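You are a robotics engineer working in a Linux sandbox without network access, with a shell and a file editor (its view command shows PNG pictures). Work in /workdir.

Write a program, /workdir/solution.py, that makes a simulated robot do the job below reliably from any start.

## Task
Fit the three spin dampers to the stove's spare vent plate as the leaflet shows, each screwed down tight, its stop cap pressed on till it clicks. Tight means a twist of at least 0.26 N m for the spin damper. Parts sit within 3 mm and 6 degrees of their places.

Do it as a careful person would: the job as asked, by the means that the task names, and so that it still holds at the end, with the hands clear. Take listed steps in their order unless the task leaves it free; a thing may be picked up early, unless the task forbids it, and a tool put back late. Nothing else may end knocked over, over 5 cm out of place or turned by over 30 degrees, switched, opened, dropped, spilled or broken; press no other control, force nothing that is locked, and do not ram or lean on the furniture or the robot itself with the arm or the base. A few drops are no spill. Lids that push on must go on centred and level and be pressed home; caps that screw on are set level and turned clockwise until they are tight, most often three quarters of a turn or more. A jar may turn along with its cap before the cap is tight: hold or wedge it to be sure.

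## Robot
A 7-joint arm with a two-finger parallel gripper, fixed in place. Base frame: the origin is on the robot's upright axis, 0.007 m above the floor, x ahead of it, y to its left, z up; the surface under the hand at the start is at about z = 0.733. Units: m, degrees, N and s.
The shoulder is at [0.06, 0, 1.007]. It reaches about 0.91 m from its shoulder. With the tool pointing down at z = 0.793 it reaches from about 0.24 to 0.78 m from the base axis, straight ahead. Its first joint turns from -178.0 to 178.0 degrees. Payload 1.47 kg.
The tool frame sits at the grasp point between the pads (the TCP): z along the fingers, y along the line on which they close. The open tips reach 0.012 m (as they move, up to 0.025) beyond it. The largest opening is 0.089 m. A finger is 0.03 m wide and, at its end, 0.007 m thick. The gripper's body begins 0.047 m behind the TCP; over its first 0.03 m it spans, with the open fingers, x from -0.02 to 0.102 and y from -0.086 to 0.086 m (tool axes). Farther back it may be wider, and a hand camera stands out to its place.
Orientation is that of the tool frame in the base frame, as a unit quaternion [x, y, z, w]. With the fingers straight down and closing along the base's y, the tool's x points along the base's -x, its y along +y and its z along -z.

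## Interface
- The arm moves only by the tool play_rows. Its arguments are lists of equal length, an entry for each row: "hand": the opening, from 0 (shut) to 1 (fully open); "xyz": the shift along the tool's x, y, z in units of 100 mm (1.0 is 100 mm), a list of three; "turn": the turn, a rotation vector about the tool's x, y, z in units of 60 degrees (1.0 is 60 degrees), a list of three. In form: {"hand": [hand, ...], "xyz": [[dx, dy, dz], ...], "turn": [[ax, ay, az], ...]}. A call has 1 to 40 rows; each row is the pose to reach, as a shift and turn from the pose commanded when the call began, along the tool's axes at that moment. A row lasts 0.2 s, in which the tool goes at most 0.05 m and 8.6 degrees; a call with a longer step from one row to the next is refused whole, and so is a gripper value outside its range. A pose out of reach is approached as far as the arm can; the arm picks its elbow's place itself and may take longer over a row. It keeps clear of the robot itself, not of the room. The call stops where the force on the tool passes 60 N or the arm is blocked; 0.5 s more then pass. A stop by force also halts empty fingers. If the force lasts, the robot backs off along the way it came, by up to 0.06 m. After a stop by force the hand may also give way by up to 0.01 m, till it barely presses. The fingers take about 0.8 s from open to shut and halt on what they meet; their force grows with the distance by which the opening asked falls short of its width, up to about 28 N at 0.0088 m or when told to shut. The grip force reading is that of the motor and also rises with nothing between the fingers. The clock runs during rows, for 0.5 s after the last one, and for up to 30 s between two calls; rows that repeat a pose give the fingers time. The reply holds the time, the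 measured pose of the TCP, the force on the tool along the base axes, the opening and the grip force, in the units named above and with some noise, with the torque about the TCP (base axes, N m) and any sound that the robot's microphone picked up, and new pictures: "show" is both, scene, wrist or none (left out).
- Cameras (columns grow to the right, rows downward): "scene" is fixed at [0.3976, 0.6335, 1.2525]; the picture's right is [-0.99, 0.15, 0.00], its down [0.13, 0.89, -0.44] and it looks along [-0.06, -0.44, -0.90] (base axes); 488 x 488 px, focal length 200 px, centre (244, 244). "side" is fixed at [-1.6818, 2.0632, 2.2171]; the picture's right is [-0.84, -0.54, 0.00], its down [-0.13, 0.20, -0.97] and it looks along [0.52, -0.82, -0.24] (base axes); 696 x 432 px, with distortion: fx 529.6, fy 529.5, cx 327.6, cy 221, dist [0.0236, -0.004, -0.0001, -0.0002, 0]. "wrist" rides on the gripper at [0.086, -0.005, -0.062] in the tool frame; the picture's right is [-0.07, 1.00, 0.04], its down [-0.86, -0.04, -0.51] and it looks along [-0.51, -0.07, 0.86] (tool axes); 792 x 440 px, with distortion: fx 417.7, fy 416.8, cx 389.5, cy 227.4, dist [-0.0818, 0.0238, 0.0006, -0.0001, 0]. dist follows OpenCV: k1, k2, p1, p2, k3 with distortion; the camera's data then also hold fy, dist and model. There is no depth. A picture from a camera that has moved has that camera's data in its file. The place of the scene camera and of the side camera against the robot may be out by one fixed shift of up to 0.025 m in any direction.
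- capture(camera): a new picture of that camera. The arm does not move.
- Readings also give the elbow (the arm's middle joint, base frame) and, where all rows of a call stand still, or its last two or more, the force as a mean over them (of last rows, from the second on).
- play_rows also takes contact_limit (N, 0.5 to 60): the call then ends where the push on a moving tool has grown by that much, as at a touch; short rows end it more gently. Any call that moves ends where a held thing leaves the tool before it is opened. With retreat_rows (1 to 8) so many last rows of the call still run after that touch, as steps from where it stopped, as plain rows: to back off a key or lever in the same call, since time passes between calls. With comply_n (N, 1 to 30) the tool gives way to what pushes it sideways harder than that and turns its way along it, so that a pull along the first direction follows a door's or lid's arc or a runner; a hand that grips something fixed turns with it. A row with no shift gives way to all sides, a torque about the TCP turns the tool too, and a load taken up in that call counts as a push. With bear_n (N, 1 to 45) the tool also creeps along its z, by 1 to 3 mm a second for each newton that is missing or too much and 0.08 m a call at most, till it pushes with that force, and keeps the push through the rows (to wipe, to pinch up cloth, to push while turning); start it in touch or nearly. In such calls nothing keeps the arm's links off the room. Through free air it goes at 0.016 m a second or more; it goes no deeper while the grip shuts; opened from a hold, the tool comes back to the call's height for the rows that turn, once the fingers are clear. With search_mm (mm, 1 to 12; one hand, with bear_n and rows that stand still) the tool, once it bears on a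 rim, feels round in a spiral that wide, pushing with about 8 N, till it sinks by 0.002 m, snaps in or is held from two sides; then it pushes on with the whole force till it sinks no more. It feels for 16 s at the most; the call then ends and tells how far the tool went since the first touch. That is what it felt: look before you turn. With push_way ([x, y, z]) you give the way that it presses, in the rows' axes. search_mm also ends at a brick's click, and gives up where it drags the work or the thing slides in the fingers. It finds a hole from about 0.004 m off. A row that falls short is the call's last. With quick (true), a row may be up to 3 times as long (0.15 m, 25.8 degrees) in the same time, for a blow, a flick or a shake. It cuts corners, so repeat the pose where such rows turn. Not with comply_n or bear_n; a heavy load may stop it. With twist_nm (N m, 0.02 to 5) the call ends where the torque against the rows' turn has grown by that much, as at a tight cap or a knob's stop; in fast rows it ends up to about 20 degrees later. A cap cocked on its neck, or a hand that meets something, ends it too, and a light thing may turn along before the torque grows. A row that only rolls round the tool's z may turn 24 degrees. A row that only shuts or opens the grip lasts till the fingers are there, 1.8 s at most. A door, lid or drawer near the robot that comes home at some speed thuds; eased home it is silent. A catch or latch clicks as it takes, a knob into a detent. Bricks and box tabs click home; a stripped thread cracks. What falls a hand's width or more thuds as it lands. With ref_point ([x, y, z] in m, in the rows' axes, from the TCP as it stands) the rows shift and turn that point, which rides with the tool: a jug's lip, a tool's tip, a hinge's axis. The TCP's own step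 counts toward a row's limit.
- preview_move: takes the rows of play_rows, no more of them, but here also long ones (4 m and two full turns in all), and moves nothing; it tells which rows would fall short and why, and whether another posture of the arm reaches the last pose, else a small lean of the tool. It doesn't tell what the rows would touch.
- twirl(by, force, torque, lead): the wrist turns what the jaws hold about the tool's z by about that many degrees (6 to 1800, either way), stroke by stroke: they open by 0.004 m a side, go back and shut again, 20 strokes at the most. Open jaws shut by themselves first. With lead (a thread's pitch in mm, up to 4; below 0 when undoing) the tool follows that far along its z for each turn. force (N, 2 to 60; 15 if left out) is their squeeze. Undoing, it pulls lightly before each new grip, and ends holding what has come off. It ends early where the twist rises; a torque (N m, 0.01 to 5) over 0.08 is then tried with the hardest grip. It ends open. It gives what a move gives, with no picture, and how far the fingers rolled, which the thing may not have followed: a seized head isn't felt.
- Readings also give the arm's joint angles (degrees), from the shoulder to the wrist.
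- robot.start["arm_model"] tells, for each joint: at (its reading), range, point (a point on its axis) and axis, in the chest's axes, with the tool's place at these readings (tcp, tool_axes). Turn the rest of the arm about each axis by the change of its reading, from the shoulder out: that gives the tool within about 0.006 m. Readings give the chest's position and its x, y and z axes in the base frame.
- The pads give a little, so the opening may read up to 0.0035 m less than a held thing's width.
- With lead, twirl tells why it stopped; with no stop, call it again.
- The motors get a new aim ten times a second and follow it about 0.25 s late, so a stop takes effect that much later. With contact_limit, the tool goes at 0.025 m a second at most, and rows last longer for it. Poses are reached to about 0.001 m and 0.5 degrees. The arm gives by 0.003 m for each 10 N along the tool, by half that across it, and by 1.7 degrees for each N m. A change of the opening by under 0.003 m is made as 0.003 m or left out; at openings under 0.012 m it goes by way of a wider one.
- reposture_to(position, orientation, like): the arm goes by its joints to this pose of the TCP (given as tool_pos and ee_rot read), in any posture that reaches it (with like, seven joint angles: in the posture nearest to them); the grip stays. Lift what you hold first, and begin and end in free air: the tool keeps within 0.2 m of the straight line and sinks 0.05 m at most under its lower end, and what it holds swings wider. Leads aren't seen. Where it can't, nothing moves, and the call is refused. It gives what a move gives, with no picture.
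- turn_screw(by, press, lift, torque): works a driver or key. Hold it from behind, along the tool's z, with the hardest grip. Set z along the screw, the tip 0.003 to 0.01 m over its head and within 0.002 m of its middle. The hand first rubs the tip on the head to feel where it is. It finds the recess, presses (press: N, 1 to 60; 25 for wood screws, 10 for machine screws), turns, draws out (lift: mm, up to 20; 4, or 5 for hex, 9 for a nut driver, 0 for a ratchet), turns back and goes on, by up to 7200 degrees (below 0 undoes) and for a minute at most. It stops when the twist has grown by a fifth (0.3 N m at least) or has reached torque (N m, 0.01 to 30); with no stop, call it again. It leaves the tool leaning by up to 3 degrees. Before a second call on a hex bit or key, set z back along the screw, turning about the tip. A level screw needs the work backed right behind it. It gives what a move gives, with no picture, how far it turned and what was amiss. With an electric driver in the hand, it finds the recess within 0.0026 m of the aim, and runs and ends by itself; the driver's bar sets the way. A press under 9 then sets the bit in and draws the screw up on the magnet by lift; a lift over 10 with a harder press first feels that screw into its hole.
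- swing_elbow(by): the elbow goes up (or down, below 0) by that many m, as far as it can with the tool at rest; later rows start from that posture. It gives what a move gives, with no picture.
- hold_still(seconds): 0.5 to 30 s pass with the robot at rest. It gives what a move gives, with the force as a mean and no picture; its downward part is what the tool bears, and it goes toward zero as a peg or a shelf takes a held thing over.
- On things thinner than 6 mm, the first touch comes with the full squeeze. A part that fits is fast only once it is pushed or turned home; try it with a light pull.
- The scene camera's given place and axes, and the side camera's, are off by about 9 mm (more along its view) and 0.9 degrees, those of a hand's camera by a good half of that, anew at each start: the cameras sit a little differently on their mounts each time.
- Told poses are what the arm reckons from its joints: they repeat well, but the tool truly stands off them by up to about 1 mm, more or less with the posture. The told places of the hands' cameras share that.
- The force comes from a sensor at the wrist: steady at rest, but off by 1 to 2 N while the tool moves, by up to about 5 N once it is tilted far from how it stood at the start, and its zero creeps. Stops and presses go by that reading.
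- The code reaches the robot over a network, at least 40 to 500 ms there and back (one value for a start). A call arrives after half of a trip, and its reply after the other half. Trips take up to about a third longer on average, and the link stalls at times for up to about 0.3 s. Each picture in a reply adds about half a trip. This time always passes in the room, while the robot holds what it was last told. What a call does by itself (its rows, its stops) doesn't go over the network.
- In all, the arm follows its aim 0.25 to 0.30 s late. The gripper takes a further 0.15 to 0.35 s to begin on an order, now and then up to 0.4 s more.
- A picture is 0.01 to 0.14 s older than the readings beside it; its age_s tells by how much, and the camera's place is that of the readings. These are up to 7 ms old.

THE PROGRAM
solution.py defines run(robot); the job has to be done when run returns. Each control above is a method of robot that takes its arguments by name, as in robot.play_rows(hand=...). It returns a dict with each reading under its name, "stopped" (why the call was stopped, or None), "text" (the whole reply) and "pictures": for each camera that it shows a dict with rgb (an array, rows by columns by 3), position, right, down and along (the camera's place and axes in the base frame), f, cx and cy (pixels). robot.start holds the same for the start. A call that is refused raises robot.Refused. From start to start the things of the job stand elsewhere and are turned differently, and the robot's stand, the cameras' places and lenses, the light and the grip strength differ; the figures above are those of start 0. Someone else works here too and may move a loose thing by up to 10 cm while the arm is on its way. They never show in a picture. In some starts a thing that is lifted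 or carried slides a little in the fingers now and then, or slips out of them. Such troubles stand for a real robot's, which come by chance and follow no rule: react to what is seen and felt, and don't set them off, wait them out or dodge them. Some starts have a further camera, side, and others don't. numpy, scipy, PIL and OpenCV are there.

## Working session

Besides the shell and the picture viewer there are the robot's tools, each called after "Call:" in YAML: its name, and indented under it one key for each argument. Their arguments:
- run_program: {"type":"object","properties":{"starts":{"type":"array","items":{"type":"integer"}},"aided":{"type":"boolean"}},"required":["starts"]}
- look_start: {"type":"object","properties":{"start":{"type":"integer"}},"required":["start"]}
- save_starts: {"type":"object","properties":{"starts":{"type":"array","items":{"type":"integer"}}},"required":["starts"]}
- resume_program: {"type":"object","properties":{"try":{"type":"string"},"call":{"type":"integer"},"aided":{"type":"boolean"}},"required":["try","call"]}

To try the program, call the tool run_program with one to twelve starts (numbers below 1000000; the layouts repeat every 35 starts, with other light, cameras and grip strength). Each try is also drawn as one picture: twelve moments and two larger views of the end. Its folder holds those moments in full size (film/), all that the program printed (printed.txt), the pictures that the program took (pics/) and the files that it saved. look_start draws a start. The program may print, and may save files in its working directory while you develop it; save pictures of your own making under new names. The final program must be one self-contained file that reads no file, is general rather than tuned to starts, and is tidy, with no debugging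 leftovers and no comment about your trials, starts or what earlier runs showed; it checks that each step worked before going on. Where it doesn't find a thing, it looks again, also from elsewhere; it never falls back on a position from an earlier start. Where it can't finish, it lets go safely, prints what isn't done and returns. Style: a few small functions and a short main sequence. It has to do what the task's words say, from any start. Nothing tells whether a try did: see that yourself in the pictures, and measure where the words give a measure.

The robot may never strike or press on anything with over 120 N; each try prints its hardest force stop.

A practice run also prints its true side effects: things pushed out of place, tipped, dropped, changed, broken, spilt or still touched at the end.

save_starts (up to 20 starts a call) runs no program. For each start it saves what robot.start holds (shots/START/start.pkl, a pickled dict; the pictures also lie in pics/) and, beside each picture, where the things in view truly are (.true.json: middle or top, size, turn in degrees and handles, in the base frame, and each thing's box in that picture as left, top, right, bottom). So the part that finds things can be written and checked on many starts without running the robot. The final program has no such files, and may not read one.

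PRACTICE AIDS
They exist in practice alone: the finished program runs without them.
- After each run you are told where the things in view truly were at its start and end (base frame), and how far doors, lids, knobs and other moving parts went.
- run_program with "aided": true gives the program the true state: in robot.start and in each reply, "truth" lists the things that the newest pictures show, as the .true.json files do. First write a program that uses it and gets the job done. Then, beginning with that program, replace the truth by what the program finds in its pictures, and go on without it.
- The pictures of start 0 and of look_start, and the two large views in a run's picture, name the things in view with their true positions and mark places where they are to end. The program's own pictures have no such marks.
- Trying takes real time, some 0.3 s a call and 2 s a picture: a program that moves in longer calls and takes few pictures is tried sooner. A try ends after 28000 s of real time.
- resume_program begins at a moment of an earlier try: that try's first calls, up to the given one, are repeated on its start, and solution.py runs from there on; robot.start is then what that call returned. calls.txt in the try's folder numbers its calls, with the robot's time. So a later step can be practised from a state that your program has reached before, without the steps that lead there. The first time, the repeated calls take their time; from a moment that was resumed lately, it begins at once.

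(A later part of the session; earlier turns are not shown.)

```bash
cd /workdir && cat src/a_head.py src/b_arm.py src/c_view.py
```

```text
"""Builds the stove vent: on each stud a spark screen, a collar, a spin damper and a stop cap.

Lengths are in mm and angles in degrees. Poses are 4 x 4 matrices in the base frame.
The sizes of the kit are nominal: all of them are multiplied by the scale measured on the plate.
"""
from contextlib import suppress
from copy import copy
from dataclasses import dataclass, replace
from functools import cached_property, lru_cache, partial
from itertools import product

import cv2
import numpy as np
from numpy.linalg import inv, norm, pinv
from scipy.optimize import least_squares
from scipy.spatial.transform import Rotation

SHOULDER = np.array([60.0, 0.0, 1007.0])
WIDEST = 89.0               # opening of the fingers
ROUGH_TABLE_HEIGHT = 740.0  # only for the first look round
BOARD_THICKNESS = 11.5
PLATE_HEIGHT = 26.0         # of the vents over the board
STUD_HEIGHT = 60.0          # over the vents
LEAD = 1.25                 # of the studs' thread
APPROACH = 40.0             # the last straight way to a grip
TIGHT = 0.36                # N m; the job asks for 0.26
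ATTEMPTS = 8                # at each step


class Setback(Exception):
    """A step did not work, but may when it is tried again after a new look."""


# ---------------------------------------------------------------- geometry

def frame(position, rotation=None):
    pose = np.eye(4)
    pose[:3, 3] = position
    if rotation is not None:
        pose[:3, :3] = rotation.as_matrix()
    return pose


def shift(x=0.0, y=0.0, z=0.0):
    return frame([x, y, z])


def turn(x=0.0, y=0.0, z=0.0):
    return frame(0, Rotation.from_rotvec([x, y, z], degrees=True))


def scaled(scale):
    return np.diag([scale, scale, scale, 1.0])


def rigid(pose):
    """The pose without its scale."""
    return pose @ scaled(1 / norm(pose[:3, 2]))


def slid(pose, numbers):
    """The pose moved in its own plane, by x, y and an angle."""
    return pose @ shift(*numbers[:2]) @ turn(z=numbers[2])


def turn_of(pose):
    return Rotation.from_matrix(pose[:3, :3]).as_rotvec(degrees=True)


def origin(pose):
    return pose[:3, 3]


def moved(pose, points):
    return np.asarray(points) @ pose[:3, :3].T + pose[:3, 3]


def heading(vector):
    return np.degrees(np.arctan2(vector[1], vector[0]))


def tilt(pose):
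    """How far a part is from upright."""
    return np.degrees(np.arccos(np.clip(rigid(pose)[2, 2], -1, 1)))


def slant(tool):
    """How far the tool is from pointing straight down."""
    return 180 - tilt(tool)


def pointing(point, roll=0.0, lean=0.0):
    """The tool pointing down at a point; with no roll its camera is on the far side."""
    return shift(*point) @ turn(z=heading(point - SHOULDER)) @ turn(y=-lean) @ turn(x=180) @ turn(z=roll)


def roll_of(pose):
    across = (turn(z=-heading(origin(pose) - SHOULDER)) @ pose)[:3, 1]
    return heading([-across[1], -across[0]])


def halfway(first, second):
    """A tool pose between two others, by a roll that the wrist's range allows."""
    lean = Rotation.align_vectors([(first + second)[:3, 2]], [[0, 0, -1]])[0]
    middle = pointing(origin(first + second) / 2, (roll_of(first) + roll_of(second)) / 2)
    return frame(origin(middle), lean * Rotation.from_matrix(middle[:3, :3]))


def tip_depth(opening):
    """How far the finger tips reach beyond the tool's centre point."""
    return np.sqrt(55 ** 2 - (opening / 2 - 8.5) ** 2) - 30


# ---------------------------------------------------------------- the arm

class Arm:
    """Moves the tool and keeps track of the pose and the opening last commanded."""

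    def __init__(self, robot):
        self.robot, self.reply = robot, robot.start
        self.model = {key: np.array(value) for key, value in robot.start["arm_model"].items()}
        self.pose, self.opening = self.measured, WIDEST
        self.camera = inv(self.pose) @ View(robot.start["pictures"]["wrist"], self.pose, WIDEST).told
        self.free_height, self.clicks = ROUGH_TABLE_HEIGHT + 200, 0

    @property
    def measured(self):
        return frame(1000 * np.array(self.reply["tool_pos"]), Rotation.from_quat(self.reply["ee_rot"]))

    @property
    def width(self):
        return 1000 * self.reply["width"]

    def holds(self, width):
        """Whether the fingers have shut on a thing this wide; their pads give a little."""
        return -3.7 < self.width - width < 1.5

    def forward(self, joints):
        """At these joint angles: the tool's pose, the joints' axes and a point on each of them."""
        model, link = self.model, shift(z=SHOULDER[2])
        turns = Rotation.from_rotvec(model["axis"] * (joints - model["at"])[:, None], degrees=True)
        axes, points = [], []
        for axis, point, matrix in zip(model["axis"], 1000 * model["point"], turns.as_matrix()):
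            axes.append(link[:3, :3] @ axis)
            points.append(moved(link, point))
            link[:3, 3] = moved(link, point - matrix @ point)
            link[:3, :3] = link[:3, :3] @ matrix
        pose = link @ frame(1000 * model["tcp"], Rotation.from_matrix(model["tool_axes"].T))
        return pose, np.array(axes), np.array(points)

    def posture(self, pose):
        """Joint angles with the elbow up that reach the pose, or None."""
        easy = np.array([heading(origin(pose) - SHOULDER), 10, 0, 115, 0, 55, roll_of(pose)])
        freedom = np.array([1, 1, 0.15, 1, 0.4, 1, 1])
        joints = easy.copy()
        for _ in range(20):
            now, axes, points = self.forward(joints)
            rates = np.c_[np.radians(np.cross(axes, origin(now) - points)), axes].T
            miss = np.r_[origin(pose) - origin(now), turn_of(pose @ inv(now))]
            step = easy - joints + freedom * (pinv(rates * freedom) @ (miss + rates @ (joints - easy)))
            if norm(miss) < 0.3 and norm(step) < 2:
                low, high = self.model["range"].T
                in_range = all(joints > low + 5) and all(joints < high - 5) and 31 < joints[3] < 165
                return joints if in_range else None
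            joints += step * min(1, 30 / norm(step))
        return None

    def call(self, control, **arguments):
        """Runs one of the robot's controls, keeps its reply and counts the clicks heard."""
        try:
            self.reply = control(**arguments)
        except self.robot.Refused as refusal:
            raise Setback(f"the robot refused a move ({refusal})") from refusal
        self.clicks += "snap" in self.reply["text"]
        return self.reply

    def go(self, pose=None, opening=None, step=30.0, swing=8.0, rest=0, **options):
        """Moves in a straight line, by so much a row; tells whether it came all the way."""
        start, pose = self.pose, self.pose if pose is None else pose
        self.opening = self.opening if opening is None else min(opening, WIDEST)
        way = np.r_[origin(inv(start) @ pose), turn_of(inv(start) @ pose)]
        count = int(np.clip(np.ceil(max(norm(way[:3]) / step, norm(way[3:]) / swing)), 1, 40 - rest))
        rows = np.minimum(np.arange(1, count + rest + 1) / count, 1)[:, None] * way
        self.call(self.robot.play_rows, hand=[self.opening / WIDEST] * len(rows),
                  xyz=(rows[:, :3] / 100).tolist(), turn=(rows[:, 3:] / 60).tolist(), **options)
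        stopped, self.pose = self.reply["stopped"], pose
        if "measured one" in self.reply["text"] or "bear_n" in options:
            self.pose = self.measured
        elif stopped:
            gone = inv(start) @ self.measured
            way = way * (way @ np.r_[origin(gone), turn_of(gone)]) / max(way @ way, 1e-9)
            self.pose = start @ shift(*way[:3]) @ turn(*way[3:])
        self.check_hold()
        return not stopped

    def check_hold(self):
        if "left the tool" in self.reply["text"]:
            raise Setback("the part slipped out of the fingers")

    def move(self, pose, **options):
        """Like go, where nothing should be in the way."""
        if not self.go(pose, **options):
            raise Setback("the hand met something on its way")

    def swing_to(self, pose):
        """Goes to a pose by the joints, or along straight lines where the arm finds no way for that."""
        joints = self.posture(pose)
        if joints is None:
            raise Setback("a pose is out of reach")
        try:
            self.call(self.robot.reposture_to, position=(origin(pose) / 1000).tolist(), like=joints.tolist(),
                      orientation=Rotation.from_matrix(pose[:3, :3]).as_quat().tolist())
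        except Setback:
            self.move(halfway(self.pose, pose), swing=6)
            self.move(pose, swing=6)
        self.pose = self.measured if self.reply["stopped"] else pose
        self.check_hold()
        if self.reply["stopped"]:
            raise Setback("the arm was stopped on its way")

    def over(self, pose, height):
        """The pose raised to a height, and drawn in as far as the reach there asks for."""
        raised = shift(z=max(0, height - pose[2, 3])) @ pose
        inward = -turn(z=heading(origin(pose) - SHOULDER))[:3, 0]
        nearby = (shift(*inward * way) @ raised for way in range(0, 200, 15))
        return next((pose for pose in nearby if self.posture(pose) is not None), raised)

    def above(self, pose, *others):
        """The pose raised into free air, the higher the more it or the others slant."""
        return self.over(pose, self.free_height + 0.7 * max(map(slant, (pose, *others))))

    def rise(self, height=None):
        height = height or self.free_height
        if self.pose[2, 3] < height - 5:
            self.move(self.over(self.pose, height))

    def travel(self, pose):
        """Goes to a pose by way of the free air over the work."""
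        if norm(origin(pose) - origin(self.pose)) < 5 and pose[2, 3] > self.free_height - 60:
            return self.swing_to(pose)
        overhead = self.above(pose, self.pose)
        self.rise(self.above(self.pose, pose)[2, 3])
        self.swing_to(overhead)
        over_studs = self.over(pose, self.above(pose)[2, 3] - 50)
        if not np.allclose(over_studs, self.pose, atol=0.01):
            self.move(over_studs, rest=1)
        if not np.allclose(pose, self.pose, atol=0.01):
            self.move(pose, step=5, rest=1, contact_limit=8)

    def look(self, pose=None):
        if pose is not None:
            self.travel(pose)
        return View(self.robot.capture(camera="wrist")["pictures"]["wrist"], self.measured, self.width)


# ---------------------------------------------------------------- pictures

def hand_blocks(opening):
    """The hand as boxes in the tool frame: a range of x, of y and of z for each."""
    inner, tip = opening / 2, tip_depth(opening)
    finger = [((-15, 15), (inner, inner + 7), (tip - 12, tip)),
              ((-15, 15), (inner, inner + 11), (tip - 40, tip - 12)),
              ((-18, 18), (inner, inner + 25), (-47, tip - 40))]
    body = [((-20, 20), (-86, 86), (-77, -47)),
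            ((20, 108), (-40, 40), (-100, -47)),
            ((-42, 42), (-55, 55), (-240, -77))]
    return finger + [(x, (-y[1], -y[0]), z) for x, y, z in finger] + body


def sample(image, pixels):
    return cv2.remap(image, pixels.astype(np.float32), None, cv2.INTER_LINEAR)


def disc(diameter):
    return cv2.getStructuringElement(cv2.MORPH_ELLIPSE, (int(diameter) | 1,) * 2)


def edge_field(image):
    """Per pixel the direction of a colour edge of either sign, and of a rise in blue."""
    tone = np.log(image + 12)
    slope = (cv2.Sobel(tone, -1, 1, 0) + 1j * cv2.Sobel(tone, -1, 0, 1)) / 8
    either = (slope ** 2).mean(2) / ((abs(slope) ** 2).mean(2) + 0.025 ** 2)
    rising = slope[..., 2] / np.hypot(abs(slope[..., 2]), 0.05)
    return np.dstack([either.real, either.imag, rising.real, rising.imag]).astype(np.float32)


def edge_votes(field, pixels, normals, signed, size):
    """How well edge points agree with an edge field, for each shift of them within a size."""
    weights = np.c_[(normals[:, 0] ** 2 - normals[:, 1] ** 2) * ~signed, 2 * normals.prod(1) * ~signed,
                    normals * signed[:, None]].astype(np.float32)
    cells = np.round(pixels).astype(int)
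    corner = cells.min(0)
    patch = cv2.warpAffine(field, np.c_[np.eye(2), -corner], tuple(map(int, cells.max(0) - corner + size)))
    votes = sum(patch[v:v + size[1], u:u + size[0]] @ weight for (u, v), weight in zip(cells - corner, weights))
    return votes / len(cells)


class View:
    """A picture of the hand's camera. Mount is the measured error of that camera's told place."""
    mount = np.eye(4)

    def __init__(self, picture, tool, opening):
        self.lens = {key: picture[key] for key in ("f", "fy", "cx", "cy", "dist")}
        axes = np.transpose([picture["right"], picture["down"], picture["along"]])
        self.told = frame(1000 * np.array(picture["position"]), Rotation.from_matrix(axes))
        self.image = cv2.GaussianBlur(picture["rgb"].astype(np.float32), (0, 0), 0.7)
        self.clear = np.pad(np.ones_like(self.image[4:-4, 4:-4, 0]), 4)
        for block in hand_blocks(opening)[:6]:
            self.hide(moved(tool, list(product(*(np.array(block) + [-2, 2])))))

    @property
    def pose(self):
        return self.told @ self.mount

    @cached_property
    def field(self):
        return cv2.GaussianBlur(edge_field(self.image) * self.clear[..., None], (0, 0), 1.0)

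    def hide(self, points):
        """Leaves out of all fits the part of the picture that these points span."""
        cv2.fillConvexPoly(self.clear, cv2.convexHull(self.project(points).astype(np.int32)), 0)

    def changes_since(self, earlier):
        """The view with a mask for its picture: where it differs from an earlier one from the same place."""
        ratio, view = np.log((self.image + 12) / (earlier.image + 12)), copy(self)
        differs = norm(ratio - np.median(ratio, (0, 1)), axis=2) > 0.2
        view.image = cv2.morphologyEx(differs.astype(np.float32), cv2.MORPH_OPEN, disc(3))
        return view

    def project(self, points):
        seen = moved(inv(self.pose), points)
        x, y = (seen[..., i] / np.maximum(seen[..., 2], 5) for i in (0, 1))
        k1, k2, p1, p2, _ = self.lens["dist"]
        r2 = np.minimum(x * x + y * y, 4)
        gain = 1 + k1 * r2 + k2 * r2 * r2 + 2 * (p1 * y + p2 * x)
        return np.stack([self.lens["f"] * (x * gain + p2 * r2) + self.lens["cx"],
                         self.lens["fy"] * (y * gain + p1 * r2) + self.lens["cy"]], -1)

    def flattened(self, grid):
        """The picture on a grid of points, and which of them it shows."""
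        pixels = self.project(grid)
        return sample(self.image, pixels), sample(self.clear, pixels) > 0.99

    def trace(self, marks):
        """For outline marks: their pixels, their normals, and whether these point from dark to light."""
        pixels, onward, dark = self.project(marks).transpose(1, 0, 2)
        normals = (onward - pixels)[:, ::-1] * [1, -1]
        normals /= norm(normals, axis=1, keepdims=True) + 1e-12
        side = ((pixels - dark) * normals).sum(1)
        return pixels, normals * np.where(side < 0, -1, 1)[:, None], abs(side) > 0.3

    def edges(self, marks, reach):
        """The edge near each mark: its pixel, normal, distance and clearness (NaN where hidden)."""
        pixels, normals, signed = self.trace(marks)
        steps = np.arange(-reach - 1.5, reach + 1.6, 0.25)
        profile = sample(self.image, pixels[:, None] + normals[:, None] * steps[:, None])
        slope, steps = profile[:, 4:] - profile[:, :-4], steps[2:-2]
        wrong_way = signed[:, None] & (slope[..., 2] < 0) & (slope.sum(2) < 0)
        strength = norm(slope, axis=2) * ~wrong_way / (profile.mean((1, 2))[:, None] + 12)
        best = np.argmax(strength * np.exp(-0.7 * (steps / reach) ** 2), axis=1)
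        weight = strength ** 4 * (abs(steps - steps[best, None]) <= 1) + 1e-20
        distance = (weight * steps).sum(1) / weight.sum(1)
        peak = strength[np.arange(len(best)), best]
        shown = sample(self.clear, pixels[None])[0] > 0.99
        clearness = np.where(shown, peak ** 2 / (peak ** 2 + 0.05 ** 2), np.nan)
        return pixels + normals * distance[:, None], normals, distance, clearness


def plane_grid(pose, half_length, half_width, step):
    x, y = np.meshgrid(np.arange(-half_length, half_length, step), np.arange(-half_width, half_width, step))
    return moved(pose, np.dstack([x, y, 0 * x]))


def peaks(response, grid, spacing, least):
    """The grid points with the highest response, no two within so many cells, each with its value."""
    response, found = response.astype(np.float32), []
    while len(found) < 60 and response.max() > least:
        _, value, _, (column, row) = cv2.minMaxLoc(response)
        found.append((grid[row, column], value))
        cv2.circle(response, (column, row), round(spacing), 0, cv2.FILLED)
    return found


def blueness(image):
    return np.log((image[..., 2] + 12) / (image[..., 0] + 12))


def circles(image, shown, radius, dark=False):
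    """How much of a circle of that radius, a dark one if so asked, shows round each pixel."""
    angles = np.linspace(0, 2 * np.pi, 64, endpoint=False)
    normals = np.c_[np.cos(angles), np.sin(angles)]
    field = edge_field(image) * cv2.erode(shown.astype(np.uint8), None)[..., None]
    votes = edge_votes(field, radius * normals, normals, np.full(64, dark), shown.shape[::-1])
    return cv2.GaussianBlur(votes, (0, 0), 0.8)


def blobs(mask, shown, radius):
    """How much of a patch of that radius is set in a mask round each pixel."""
    return cv2.GaussianBlur(mask * shown, (0, 0), 0.6 * radius)


def dark_spots(image, shown, radius):
    """How clearly a small round thing, darker in blue than all that runs along the grid, shows at each pixel."""
    tone, length = np.log(image[..., 2] * shown + 12), int(5.5 * radius) | 1
    bars = np.ones((1, length)), np.ones((length, 1))
    depth = shown * np.min([cv2.morphologyEx(tone, cv2.MORPH_BLACKHAT, bar) for bar in bars], 0)
    spot = cv2.GaussianBlur(depth, (0, 0), 0.55 * radius) - cv2.GaussianBlur(depth, (0, 0), 1.6 * radius)
    return np.sqrt(np.maximum(spot, 0)) * circles(np.dstack([100 * np.exp(-depth)] * 3), shown, radius, dark=True)
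```

```bash
cd /workdir && cat src/d_fit.py
```

```text
# ---------------------------------------------------------------- outlines
# An outline is an array of marks. A mark is three points: one on an edge, the next one along
# that edge, and one on its dark side (the first again where either side may be the darker).

def circle(radius, z=0.0, count=24, dark=False):
    angles = np.linspace(0, 2 * np.pi, count, endpoint=False)[:, None] + [0, 0.01, 0]
    radii = np.array([radius, radius, 0 if dark else radius])
    return np.stack([radii * np.cos(angles), radii * np.sin(angles), z + 0 * angles], -1)


def line(start, end, count=5):
    shares = (np.arange(count)[:, None] + 0.5) / count + [0, 0.001, 0]
    return start + shares[..., None] * np.subtract(end, start)


def rectangle(x, y, z, corner, count):
    half = np.vstack([line([corner - x, y, z], [x - corner, y, z], 2 * count),
                      line([x, corner - y, z], [x, y - corner, z], count)])
    return np.vstack([half, moved(turn(z=180), half)])


def turned_outline(profile, eye):
    """What an eye sees of a convex turned part, given as (radius, height) from its foot's middle up."""
    profile, marks = np.array(profile, float), []
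    outward = np.diff(profile, axis=0)[:, ::-1] * [1, -1]
    middle = [0, 0, profile[-1, 1] / 2]
    for i, (radius, z) in enumerate(profile[1:-1]):
        rim = circle(radius, z, int(3.5 * radius))
        facing = np.c_[rim[:, 0, :2] @ eye[:2] / radius - radius, eye[2] - rim[:, 0, 2]] @ outward[i:i + 2].T > 0
        rim[facing[:, 0] != facing[:, 1], 2] = middle
        marks.append(rim[facing.any(1)])
        across, up = outward[i + 1]
        grazing = (across * radius - up * (eye[2] - z)) / (across * norm(eye[:2]) + 1e-9)
        for side in (-1, 1) if abs(grazing) < 1 else ():
            flank = line([radius, 0, z], np.insert(profile[i + 2], 1, 0), int(0.5 * across) + 1)
            flank[:, 2] = middle
            marks.append(moved(turn(z=heading(eye) + side * np.degrees(np.arccos(grazing))), flank))
    return np.vstack(marks)


def screen_outline(eye):
    if eye[2] < 0:
        return np.vstack([circle(34, 0.5, 60), circle(4.25, 0, 36)])
    return np.vstack([circle(34, 1.5, 48), circle(9, 11), circle(4.25, 11, dark=True)])


def collar_outline(eye):
    bore = [circle(4.25, z, 16) for z, seen in ((0, eye[2] < -20), (10, eye[2] > 30)) if seen]
    return np.vstack([turned_outline([(0, 0), (8.5, 0), (8.5, 10), (0, 10)], eye), *bore])


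DOME = shift(z=7) @ np.diag([42, 42, 13, 1])  # makes a damper's dome of the unit ball


def dome_outline(eye):
    eye = moved(inv(DOME), eye)
    facing = turn(z=heading(eye)) @ turn(y=heading([eye[2], norm(eye[:2])]))
    return moved(DOME @ facing, circle(np.sqrt(1 - 1 / (eye @ eye)), 1 / norm(eye), 48))


def behind_dome(points, eye):
    points, eye = moved(inv(DOME), points), moved(inv(DOME), eye)
    return norm(np.cross(points, eye), axis=1) < 0.98 * norm(points - eye, axis=1)


def damper_outline(eye):
    """A damper from above, from below or from the side."""
    dome, rim = dome_outline(eye), circle(42, 0, 48)
    if eye[2] > 33:
        wing = np.vstack([line([11, side, 33], [23, side, 33]) for side in (-2.6, 2.6)])
        wings = [moved(turn(z=way), wing) for way in range(0, 360, 90)]
        return np.vstack([dome, circle(9.5, 33), circle(4.15, 33, dark=True), *wings])
    if eye[2] < -0.4 * norm(eye[:2]):
        return np.vstack([rim, circle(39, 0, 48), circle(9.5, 14.3), circle(4.15, 14.3, dark=True)])
    return np.vstack([dome[dome[:, 0, 2] > 7], rim[(eye[2] < 0) | (rim[:, 0] @ eye > 0)]])


def cap_outline(eye):
    bore = [circle(4.1, 0, 16, dark=True)] if eye[2] < -20 else []
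    return np.vstack([turned_outline([(0, 0), (8, 0), (8, 13), (4, 17), (0, 17)], eye), *bore])


STUDS = np.array([[-105.0, 0, 0], [105.0, 0, 0], [0.0, 0, 0]])
VENTS = np.array([stud + 21 * turn(z=angle)[:3, 0] for angle in (210, 330, 90) for stud in STUDS])


def vents_outline(eye):
    return np.vstack([circle(10.4, 0, 16, dark=True) + vent for vent in VENTS])


def plate_outline(covered, eye):
    """The plate's edge and its rings; on the covered studs a damper shows in place of the ring."""
    feet = STUDS[covered] + [0, 0, DAMPER.seat]
    marks = np.vstack([rectangle(156.3, 48.2, -1.1, 12, 10), *(circle(41, 4.5, 48) + stud for stud in STUDS),
                       *(dome_outline(eye - foot) + foot for foot in feet)])
    for foot in feet:
        marks = marks[~behind_dome(marks[:, 0] - foot, eye - foot)]
    return np.vstack([marks, *(circle(9.5, 33) + foot for foot in feet)])


def bare_plate_outline(eye):
    return np.vstack([plate_outline([], eye), vents_outline(eye)])


# ---------------------------------------------------------------- fitting outlines to pictures

def marks_for(outline, pose, view):
    return moved(pose, outline(origin(inv(pose) @ view.pose)))


def agreement(outline, pose, views):
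    """The share of an outline that the pictures bear out."""
    found = [view.edges(marks_for(outline, pose, view), 2.5) for view in views]
    shares = np.concatenate([clearness * np.exp(-0.5 * distance ** 2) for _, _, distance, clearness in found])
    return np.nansum(shares) / max(np.isfinite(shares).sum(), 20)


def roughly_matched(view, marks, reach):
    """Like View.edges, but with all marks shifted together to where they fit best."""
    pixels, normals, signed = view.trace(marks)
    votes = edge_votes(view.field, pixels - reach, normals, signed, (2 * reach + 1,) * 2)
    return pixels + cv2.minMaxLoc(votes)[3] - reach, normals, None, np.ones(len(marks))


def refine(outline, place, doubts, views, reaches=(4, 3, 2, 2)):
    """The numbers for which the pose place(numbers) lays an outline on the edges in the pictures.

    Doubts tell how large each number may be; reaches, how many pixels off an edge is sought in each round.
    """
    numbers = np.zeros(len(doubts))
    for reach in reaches:
        pose, pairs = place(numbers), []
        find_edges = View.edges if reach < 15 else roughly_matched
        for view in views:
            marks = marks_for(outline, pose, view)
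            pixels, normals, _, clearness = find_edges(view, marks, reach)
            weighted = normals * np.nan_to_num(clearness)[:, None]
            pairs.append((view, moved(inv(pose), marks[:, 0]), pixels, weighted))

        def misfit(trial):
            pose = place(trial)
            return np.concatenate([((view.project(moved(pose, points)) - pixels) * normals).sum(1)
                                   for view, points, pixels, normals in pairs] + [trial / doubts])

        numbers = least_squares(misfit, numbers, loss="cauchy", f_scale=reach / 5, x_scale=doubts, max_nfev=8).x
    return numbers


def best_shifts(outline, poses, views, span):
    """The poses, each shifted within a span to where it fits the pictures best; the best come first."""
    steps = np.linspace(-span, span, 33)
    offsets = np.stack(np.meshgrid(steps, steps, steps), -1).reshape(33, -1, 3)
    centre, ranked = origin(poses[0]), []
    shifts = [view.project(centre + offsets) - view.project(centre) for view in views]
    for pose in poses:
        total = 0
        for view, pixel_shifts in zip(views, shifts):
            reach = min(int(abs(pixel_shifts).max()) + 1, 60)
            pixels, normals, signed = view.trace(marks_for(outline, pose, view))
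            votes = edge_votes(view.field, pixels - reach, normals, signed, (2 * reach + 1,) * 2)
            total = total + sample(votes, pixel_shifts + reach)
        ranked.append((total.max(), shift(*offsets.reshape(-1, 3)[total.argmax()]) @ pose))
    return [pose for _, pose in sorted(ranked, key=lambda entry: -entry[0])]


def match_pattern(response, grid, pattern):
    """The scaled poses that lay a flat pattern of points on peaks of a response, the best first."""
    points = [point for point, _ in peaks(response, grid, 6, 0.05)]
    axes = pinv([grid[0, 1] - grid[0, 0], grid[1, 0] - grid[0, 0]])
    poses = []
    for first, second in product(points, points):
        scale = norm(second - first) / norm(pattern[1] - pattern[0])
        if 0.85 < scale < 1.15:
            poses.append(shift(*first) @ turn(z=heading(second - first)) @ scaled(scale) @ shift(*-pattern[0]))
    return sorted(poses, key=lambda pose: -sample(response, (moved(pose, pattern) - grid[0, 0])[None] @ axes).mean())


# ---------------------------------------------------------------- the parts

@dataclass(frozen=True)
class Kind:
    name: str
    outline: callable
    body: tuple           # the cylinders that make it up, as (radius, height)
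    hold: float           # the height at which it is held
    width: float          # at that height
    seat: float           # the height of its foot over the vents when it is fitted
    rights_itself: float  # from up to this tilt
    tilts: tuple          # how it mostly lies
    spins: tuple = (0,)   # turns about its axis at which its top looks different
    hollow: float = 0     # how far a finger tip can reach into its foot

    @property
    def radius(self):
        return self.body[0][0]

    @property
    def height(self):
        return self.body[-1][1]

    @property
    def small(self):
        return self.radius < 15

    @cached_property
    def rims(self):
        return np.vstack([circle(radius, z)[:, 0] for radius, height in self.body for z in (0, height)])


SCREEN = Kind("spark screen", screen_outline, body=((34, 2), (9, 11)),
              hold=7.7, width=18, seat=0, rights_itself=71, tilts=(0, 10, 20))
COLLAR = Kind("brass collar", collar_outline, body=((8.5, 10),),
              hold=6, width=17, seat=11, rights_itself=41, tilts=(0, 45, 90))
DAMPER = Kind("spin damper", damper_outline, body=((42, 11), (36, 15), (30, 17), (27, 33)),
              hold=25, width=54, seat=6.8, rights_itself=62, tilts=(0, 10, 20),
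              spins=range(0, 90, 9), hollow=9)
CAP = Kind("stop cap", cap_outline, body=((8, 13), (4, 17)),
           hold=8, width=16, seat=51, rights_itself=31, tilts=(0, 45, 90, 135, 180))
KINDS = (SCREEN, COLLAR, DAMPER, CAP)  # in the leaflet's order
FREE_SEAT = {DAMPER: 14.5, CAP: 52}  # where they stop before they are screwed or pressed home


def attitudes(kind, tilts):
    """Turns that cover the ways a part lies with these tilts."""
    for angle in tilts:
        spacing = 60 if angle < 30 else 30 if kind.small else 15
        for way, spin in product(range(0, 360, spacing) if angle % 180 else [0], kind.spins if angle < 90 else [0]):
            yield turn(*angle * turn(z=way)[:3, 0]) @ turn(z=spin)


def locate(kind, scale, point, views, span, possible, trials=20, tilts=None):
    """Of the possible parts of this kind with their middle near a point, the one that fits the pictures best."""
    body = scaled(scale) @ shift(z=-kind.height / 2)
    guesses = [shift(*point) @ attitude @ body for attitude in attitudes(kind, tilts or kind.tilts)]
    parts = [settle(kind, guess, views) for guess in best_shifts(kind.outline, guesses, views, span)[:trials]]
    return max(filter(possible, parts), key=lambda part: part.agreement, default=Part(kind, guesses[0], 0))


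def settle(kind, guess, views):
    """The part at the pose near a guess that fits the pictures best."""
    def place(numbers):
        middle = shift(z=kind.height / 2)
        return guess @ middle @ shift(*numbers[:3]) @ turn(*numbers[3:]) @ inv(middle)

    doubts = [5, 5, 5, 20, 20, 20][:6 if kind is DAMPER else 5]
    pose = place(refine(kind.outline, place, doubts, views, (4, 3, 2, 2) if kind.small else (6, 4, 3, 2, 2)))
    return Part(kind, pose, agreement(kind.outline, pose, views))
```

```bash
cd /workdir && cat src/e_bench.py
```

```text
@dataclass(eq=False)
class Part:
    kind: Kind
    pose: np.ndarray  # of its foot, with the scale in it
    agreement: float = 1.0

    @property
    def middle(self):
        return moved(self.pose, [0, 0, self.kind.height / 2])

    def solids(self, foot=0):
        return [(self.pose, 0, 0, radius, foot, height) for radius, height in self.kind.body]

    def sweeps(self, other, way):
        """Whether this part's edges would run into another if it went up (way 1) or down (-1)."""
        edges = moved(self.pose, self.kind.rims * [0.85, 0.85, 1])
        path = np.vstack([edges + [0, 0, way * lift] for lift in range(4, 40, 2)])
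        return distances(path, other.solids()).min() == 0

    def lies_on(self, other):
        return other is not self and (self.sweeps(other, -1) or other.sweeps(self, 1))

    def none_of(self, others):
        """Whether none of the others could be this same part."""
        alike = [other for other in others if other.kind is self.kind or other.kind.small and self.kind.small]
        return all(norm((other.middle - self.middle) * [1, 1, 0.6]) > 8 for other in alike)


def distances(points, solids):
    """From each solid to each point. A solid is: pose, half length, half width, rounding, foot, top."""
    rows = []
    for pose, half_length, half_width, rounding, foot, top in solids:
        local = moved(inv(pose), points)
        beside = norm(np.maximum(abs(local[:, :2]) - [half_length, half_width], 0), axis=1) - rounding
        over = np.maximum(local[:, 2] - top, foot - local[:, 2])
        rows.append(np.hypot(np.maximum(beside, 0), np.maximum(over, 0)))
    return np.array(rows)


# ---------------------------------------------------------------- finding things

def board_bearing(view):
    """The direction from the shoulder in which a picture shows the bluest patch within reach."""
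    grid = plane_grid(shift(*SHOULDER[:2], ROUGH_TABLE_HEIGHT), 800, 800, 5)
    image, shown = view.flattened(grid)
    within_reach = abs(norm((grid - SHOULDER)[..., :2], axis=2) - 565) < 185
    blue = cv2.erode(np.where(shown & within_reach, blueness(image), -9).astype(np.float32), disc(7))
    return heading(grid[blue > blue.max() - 0.08].mean(0) - SHOULDER)


def calibrate(plate, views, reaches):
    """Fits the plate's pose and scale, and with them the camera's mount, to the vents in the pictures."""
    mount = View.mount

    def place(numbers):
        View.mount = mount @ shift(*numbers[5:8]) @ turn(*numbers[8:])
        return plate @ shift(*numbers[:3]) @ turn(z=numbers[3]) @ scaled(1 + numbers[4])

    return place(refine(vents_outline, place, [30, 30, 30, 10, 0.1, 5, 5, 5, 0.5, 0.5, 0.5], views, reaches))


def plate_in(view, grid):
    """The plate's rough pose if the picture shows it within a grid; else None."""
    def place(guess, numbers):
        return slid(guess, numbers) @ scaled(1 + numbers[3])

    guesses = match_pattern(circles(*view.flattened(grid), 7, dark=True), grid, VENTS)[:12]
    plates = [place(guess, refine(vents_outline, partial(place, guess), [9, 9, 5, 0.1], [view])) for guess in guesses]
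    plates = [plate for plate in plates if agreement(vents_outline, plate, [view]) > 0.65]
    return max(plates, key=lambda plate: agreement(bare_plate_outline, plate, [view]), default=None)


def find_plate(arm):
    """Looks round from high up till the plate's vents show; gives its rough pose and that picture."""
    View.mount = np.eye(4)
    bearing = board_bearing(arm.look())
    for aside in (0, 25, -25, 55, -55, 90, -90):
        facing = shift(*SHOULDER[:2], ROUGH_TABLE_HEIGHT) @ turn(z=bearing + aside)
        with suppress(Setback):
            view = arm.look(pointing(moved(facing, [440, 0, 410]), lean=42))
            plate = plate_in(view, plane_grid(facing @ shift(600, 0, 37), 260, 500, 1.5))
            if plate is not None:
                return calibrate(plate, [view], (4, 2)), view
    raise Setback("the vent plate is nowhere to be seen")


def mosaic(views, grid):
    """The mean of the pictures on a grid of points, and which of them any picture shows."""
    images, shown = zip(*(view.flattened(grid) for view in views))
    count = np.sum(shown, axis=0)
    return np.einsum("vijc,vij->ijc", images, shown) / np.maximum(count, 1)[..., None], count > 0


def facing_away(pose):
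    """The level pose, or the same turned round, so that its y points away from the robot."""
    return pose if pose[:2, 1] @ pose[:2, 3] > 0 else pose @ turn(z=180)


def find_board(plane, views):
    """The pose of the blue board's top, which lies in the given plane, and its half sizes."""
    grid = plane_grid(plane, 560, 240, 2)
    image, shown = mosaic(views, grid)
    level = np.percentile(blueness(image)[shown], [35, 88]) @ [0.4, 0.6]
    blue = cv2.morphologyEx(((blueness(image) > level) & shown).astype(np.uint8), cv2.MORPH_OPEN, disc(7))
    rim = max(cv2.findContours(blue, cv2.RETR_EXTERNAL, cv2.CHAIN_APPROX_NONE)[0], key=cv2.contourArea)[:, 0]
    centre, size, angle = cv2.minAreaRect(grid[rim[:, 1], rim[:, 0], :2].astype(np.float32))
    rough = facing_away(shift(*centre, plane[2, 3]) @ turn(z=angle + 90 * (size[0] < size[1])))
    half = np.array([max(size), min(size)]) / 2

    def place(numbers):
        return slid(rough, numbers) @ np.diag([*1 + numbers[3:] / half, 1, 1])

    numbers = refine(lambda eye: rectangle(*half, 0, 5, 20), place, [9, 9, 2, 9, 9], views, (8, 4, 2, 2))
    return slid(rough, numbers), half + numbers[3:] + 1


def find_table_edge(board, half, views):
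    """A pose on the table's front edge, with its y pointing onto the table."""
    best = (0, board @ shift(y=-half[1] - 200))
    for angle in np.arange(-12, 12.1, 0.5):
        strip = board @ shift(0, -half[1] - 130, -BOARD_THICKNESS) @ turn(z=angle)
        image, shown = mosaic(views, plane_grid(strip, 300, 100, 2.5))
        tone = np.log(image + 12)
        steps = np.median(norm(tone[2:] - tone[:-2], axis=2) * (shown[2:] & shown[:-2]), axis=1)
        if steps.max() > max(best[0], 0.15):
            best = (steps.max(), strip @ shift(y=2.5 * (steps.argmax() + 1) - 100))
    return best[1]


def yellowness(point, radius, views):
    """How yellow the yellower pixels round a point are."""
    patches = [view.flattened(plane_grid(shift(*point), radius, radius, 1)) for view in views]
    pixels = np.vstack([image[shown] for image, shown in patches])
    return np.percentile(-blueness(pixels), 70) if len(pixels) else 0


def seen_in_all(finder, views, grid, radius):
    """A finder's response on a grid, as a mean over the pictures in which the nearest count most."""
    votes, weights = 0, 1e-9
    for view in views:
        image, shown = view.flattened(grid)
        nearness = 400 / norm(grid - origin(view.pose), axis=2)
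        weight = cv2.erode(shown.astype(np.uint8), disc(radius + 7)) * nearness ** 5
        votes, weights = votes + weight * finder(image, shown, radius), weights + weight
    return votes / weights


class Bench:
    """What is known of the plate, the board and the parts, and the looks that keep it up to date."""

    def __init__(self, arm):
        self.arm = arm
        self.loose = []     # the parts that lie about
        self.fitted = []    # (kind, stud) of those that are done
        self.twists = {}    # for each stud, what its damper was tightened to
        self.mistaken = []  # finds that a close look did not bear out
        self.grip = None    # on the part in the hand
        self.tried = []     # the tool poses of the grips that have failed since the last good one
        self.latest = []    # the last wide pictures
        self.complete = {}  # for each kind, the last wide pictures in which none was missing

    def set_up(self):
        """Finds the plate, the board, the table's edge and the parts."""
        views = self.measure_plate()
        self.scale = norm(self.plate[:3, 0])
        plane = facing_away(rigid(self.plate @ shift(z=-PLATE_HEIGHT))) @ shift(y=-50)
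        self.board, self.board_half = find_board(plane, views)
        self.table_edge = find_table_edge(self.board, self.board_half, views)
        self.grey = yellowness(origin(self.plate), 40, views)
        self.arm.free_height = self.board[2, 3] + 170
        self.complete = dict.fromkeys(KINDS, views)
        self.find_parts(views)

    def measure_plate(self):
        """Measures the plate, and how the camera sits on the hand, from far and near; gives wide pictures."""
        arm = self.arm
        self.plate, overview = find_plate(arm)
        self.board = self.lookout = facing_away(rigid(self.plate)) @ shift(0, -40, -PLATE_HEIGHT)
        self.board_half = np.array([400, 200])
        arm.free_height = self.board[2, 3] + 185
        far = [overview, *self.close_views(moved(self.board, [0, 0, 190]))]
        self.plate = calibrate(self.plate, far, (45, 8, 4, 2))
        front = facing_away(rigid(self.plate))
        near = self.close_views(moved(front, [0, -25, 20]))
        near += [arm.look(pointing(moved(front, [0, -60, 130]), roll, lean)) for roll, lean in ((90, 25), (0, 40))]
        views = self.wide_views()
        self.plate = calibrate(self.plate, far + near + views, (30, 8, 4, 2, 2))
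        if min(agreement(vents_outline, self.plate, group) for group in (far, near, views)) < 0.76:
            raise Setback("the pictures of the plate do not agree")
        return views

    def wide_views(self, aside=0):
        """Pictures straight down from along the board; with aside 1 or -1, from other places than usual."""
        eyes = np.add([(-290, -40), (-145, -95), (0, -40), (145, -95), (290, -40)], (60 * aside, -40 * aside))
        poses = [self.lookout @ shift(*eye, 400) @ turn(x=180) @ inv(self.arm.camera) for eye in eyes]
        views = [self.arm.look(pose) for pose in poses if self.arm.posture(pose) is not None]
        if not views:
            raise Setback("the board is too far off to be looked at")
        if not aside:
            self.latest = views
        return views

    def close_views(self, point):
        """Pictures of a point from three sides; at the board's ends the camera keeps to the inside."""
        along = moved(inv(self.board), point)[0]
        rolls = (-110, 0, 110) if abs(along) <= 280 else -np.sign(along) * np.array([0, 75, 150])
        views, solids = [], [self.leaflet(20)]
        for roll in rolls:
            poses = (pointing(point, roll, lean) @ shift(z=-125) for lean in (*range(0, 50, 5), -10, -20))
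            pose = next((pose for pose in poses if crowding(self, pose, (WIDEST,), solids) < np.inf), None)
            if pose is None:
                raise Setback("a place is too far off to be looked at")
            views.append(self.arm.look(pose))
        return views

    def survey(self, aside=0):
        """Finds the plate and the loose parts anew."""
        views = self.wide_views(aside)
        if aside:
            self.mistaken = []
        self.follow_plate(views, *self.rows_of_rings(views))
        self.find_parts(views)
        self.complete.update({kind: views for kind in KINDS if not aside and not self.missing(kind)})

    def rows_of_rings(self, views):
        """The likeliest poses of the plate, by its three rings or the dampers over them."""
        grid = plane_grid(self.board @ shift(z=(PLATE_HEIGHT + 5) * self.scale), 500, 220, 1.5)
        rows = match_pattern(circles(*mosaic(views, grid), 41 * self.scale / 1.5), grid, STUDS)
        rows = [rigid(row) for row in rows if row[:3, 0] @ self.plate[:3, 0] > 0][:3]
        return [shift(z=self.plate[2, 3] - row[2, 3]) @ row @ scaled(self.scale) for row in rows]

    def follow_plate(self, views, *guesses):
        """Finds the plate near its last place or a guess; gives how far it has slid, and takes that up."""
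        outline = partial(plate_outline, [stud for kind, stud in self.fitted if kind is DAMPER])
        guesses += tuple(self.plate @ shift(*way) for way in ((0, 0), (6, 6), (6, -6), (-6, 6), (-6, -6)))
        places = [partial(slid, guess) for guess in guesses]
        poses = [place(refine(outline, place, [3, 3, 2], views, (8, 4, 2, 2))) for place in places]
        pose = max(poses, key=lambda pose: agreement(outline, pose, views))
        chance = np.mean([agreement(outline, pose @ shift(*way), views) for way in product((-5, 5), repeat=2)])
        if agreement(outline, pose, views) < chance + 0.1:
            raise Setback("the plate is not where it was")
        slide = norm(moved(pose, STUDS) - moved(self.plate, STUDS), axis=1).max()
        if slide > 0.7 and len(views) > 1:
            self.plate = pose
        return slide

    def candidates(self, views, finder, radius, height, spacing):
        """Points on the table, the board or the plate where a finder responds, the clearest first."""
        half_length, half_width = self.board_half + [150, 90]
        grids = np.array([plane_grid(self.board @ shift(0, -60, level + height), half_length, half_width, 1.5)
                          for level in (-BOARD_THICKNESS, 0, PLATE_HEIGHT)])
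        on_plate, on_table = self.on_plate(grids[0]), moved(inv(self.table_edge), grids[0])[..., 1] > 3
        layers = np.array([seen_in_all(finder, views, grid, radius * self.scale / 1.5) for grid in grids])
        layers *= [~on_plate, ~on_plate, on_plate]
        points = np.take_along_axis(grids, layers.argmax(0)[None, ..., None], axis=0)[0]
        return peaks(layers.max(0) * on_table, points, spacing / 1.5, 0.2)

    def find_parts(self, views):
        """Lists the loose parts that the pictures show, the surest first."""
        self.loose = []
        for search in ((SCREEN, circles, 2, 0.58), (DAMPER, circles, 7, 0.45), (CAP, dark_spots, 6, 0.4)):
            for _, part in sorted(self.sightings(views, *search), key=lambda entry: -entry[0]):
                if self.missing(part.kind) and self.vacant(part.middle):
                    self.loose.append(part)

    def sightings(self, views, sought, finder, height, least):
        """Parts where a finder responds, each with how sure it is. Caps and collars are sought as one."""
        places = self.candidates(views, finder, sought.radius, height, 1.2 * sought.radius)
        places = [(point, strength) for point, strength in places if self.vacant(point)]
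        for point, strength in places[:20 if sought.small else 6]:
            kind = COLLAR if sought.small and self.brass(point, views) else sought
            if kind is not CAP or self.vacant(point, 42):
                middle = point + [0, 0, kind.height / 2 - height]
                part = locate(kind, self.scale, middle, views, 10, lambda part: part.none_of(self.mistaken), trials=5)
                if part.agreement > max(least, 0.85 - strength):
                    yield part.agreement + strength, part

    def find_strays(self, kind):
        """Looks closely for missing parts where the pictures have changed since none was missing."""
        masks = [view.changes_since(earlier) for view, earlier in zip(self.latest, self.complete[kind])]
        for point, _ in self.candidates(masks, blobs, kind.radius, kind.height / 2 + kind.radius / 3, 36)[:12]:
            if self.missing(kind):
                with suppress(Setback):
                    self.measure(kind, point, 30)

    def measure(self, kind, point, span):
        """Looks closely for an unlisted part near a point; lists and gives it."""
        views = self.close_views(point)
        part = locate(kind, self.scale, point, views, span, self.has_room_for)
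        if part.agreement < 0.65 and not kind.small:
            tumbled = locate(kind, self.scale, point, views, 36, self.has_room_for, tilts=range(30, 181, 15))
            part = tumbled if tumbled.agreement > part.agreement + 0.1 else part
        if part.agreement < 0.57 or kind.small and self.brass(part.middle, views) != (kind is COLLAR):
            raise Setback(f"a {kind.name} is not where it seemed to be")
        self.loose.append(part)
        for other in self.loose[:-1]:
            if norm(other.middle - part.middle) < 45 + other.kind.radius + kind.radius:
                self.correct(other, views)
        return part

    def correct(self, part, views):
        """Takes up a better pose for a listed part, if the pictures show one."""
        seen = locate(part.kind, self.scale, part.middle, views, 10, partial(self.has_room_for, without=part))
        if seen.agreement > max(0.57, agreement(part.kind.outline, part.pose, views)):
            part.pose = seen.pose

    def has_room_for(self, part, without=None):
        """Whether a part is neither a known one nor sunk into the table, the board or the plate."""
        raised = moved(part.pose, part.kind.rims) + [0, 0, 8]
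        return part.none_of(self.parts(without)) and distances(raised, self.floors() + self.slab()).min() > 0

    def brass(self, point, views):
        return yellowness(point, 6, views) > self.grey + 0.22

    def missing(self, kind):
        return sum(part.kind is kind for part in self.parts()) < len(STUDS)

    def on_plate(self, points):
        return (abs(moved(inv(self.plate), points)[..., :2]) < [156, 48]).all(-1)

    def vacant(self, point, from_studs=10):
        """Whether a further loose part could lie here."""
        on_table = moved(inv(self.table_edge), point)[1] > 3
        off_studs = norm(moved(inv(self.plate), point)[:2] - STUDS[:, :2], axis=1).min() > from_studs
        taken = any(norm((point - part.middle)[:2]) < part.kind.radius * self.scale + 2 for part in self.loose)
        return on_table and off_studs and not taken

    def seat(self, kind, stud):
        """The pose of a part of this kind when it is fitted on the stud."""
        return self.plate @ shift(*STUDS[stud, :2], kind.seat)

    def parts(self, without=None):
        """All known parts, loose or fitted, but one."""
        stacked = [Part(kind, self.seat(kind, stud)) for kind, stud in self.fitted]
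        return [part for part in self.loose if part is not without] + stacked

    def floors(self):
        """The table and the board as solids."""
        return [(self.board, 2000, 2000, 0, -99, -BOARD_THICKNESS), (self.board, *self.board_half, 0, -99, 0)]

    def slab(self):
        """The plate's flange and body as solids."""
        return [(self.plate, 160, 50, 10, -PLATE_HEIGHT, -14), (self.plate, 147, 39, 10, -PLATE_HEIGHT, 0)]

    def leaflet(self, margin=0):
        """The room taken by the leaflet, which stands behind the board and leans back."""
        backs = [moved(inv(self.board), part.middle)[1] + part.kind.radius for part in self.loose]
        foot = max([self.board_half[1], *backs])
        return self.board @ shift(y=foot + 15) @ turn(x=-20) @ shift(y=100), 330, 100, margin, -99, 290

    def obstacles(self, without):
        """As solids: the plate with its studs and rings, the leaflet, and all parts but one."""
        solids = [*self.slab(), self.leaflet()]
        for stud in (self.plate @ shift(*stud) for stud in STUDS):
            solids.append((stud, 0, 0, 6, 0, STUD_HEIGHT + 2))
            solids += [(stud @ turn(z=way) @ shift(y=38), 10, 0, 2.5, 0, 4) for way in range(0, 360, 30)]
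        return solids + [solid for part in self.parts(without) for solid in part.solids()]
```

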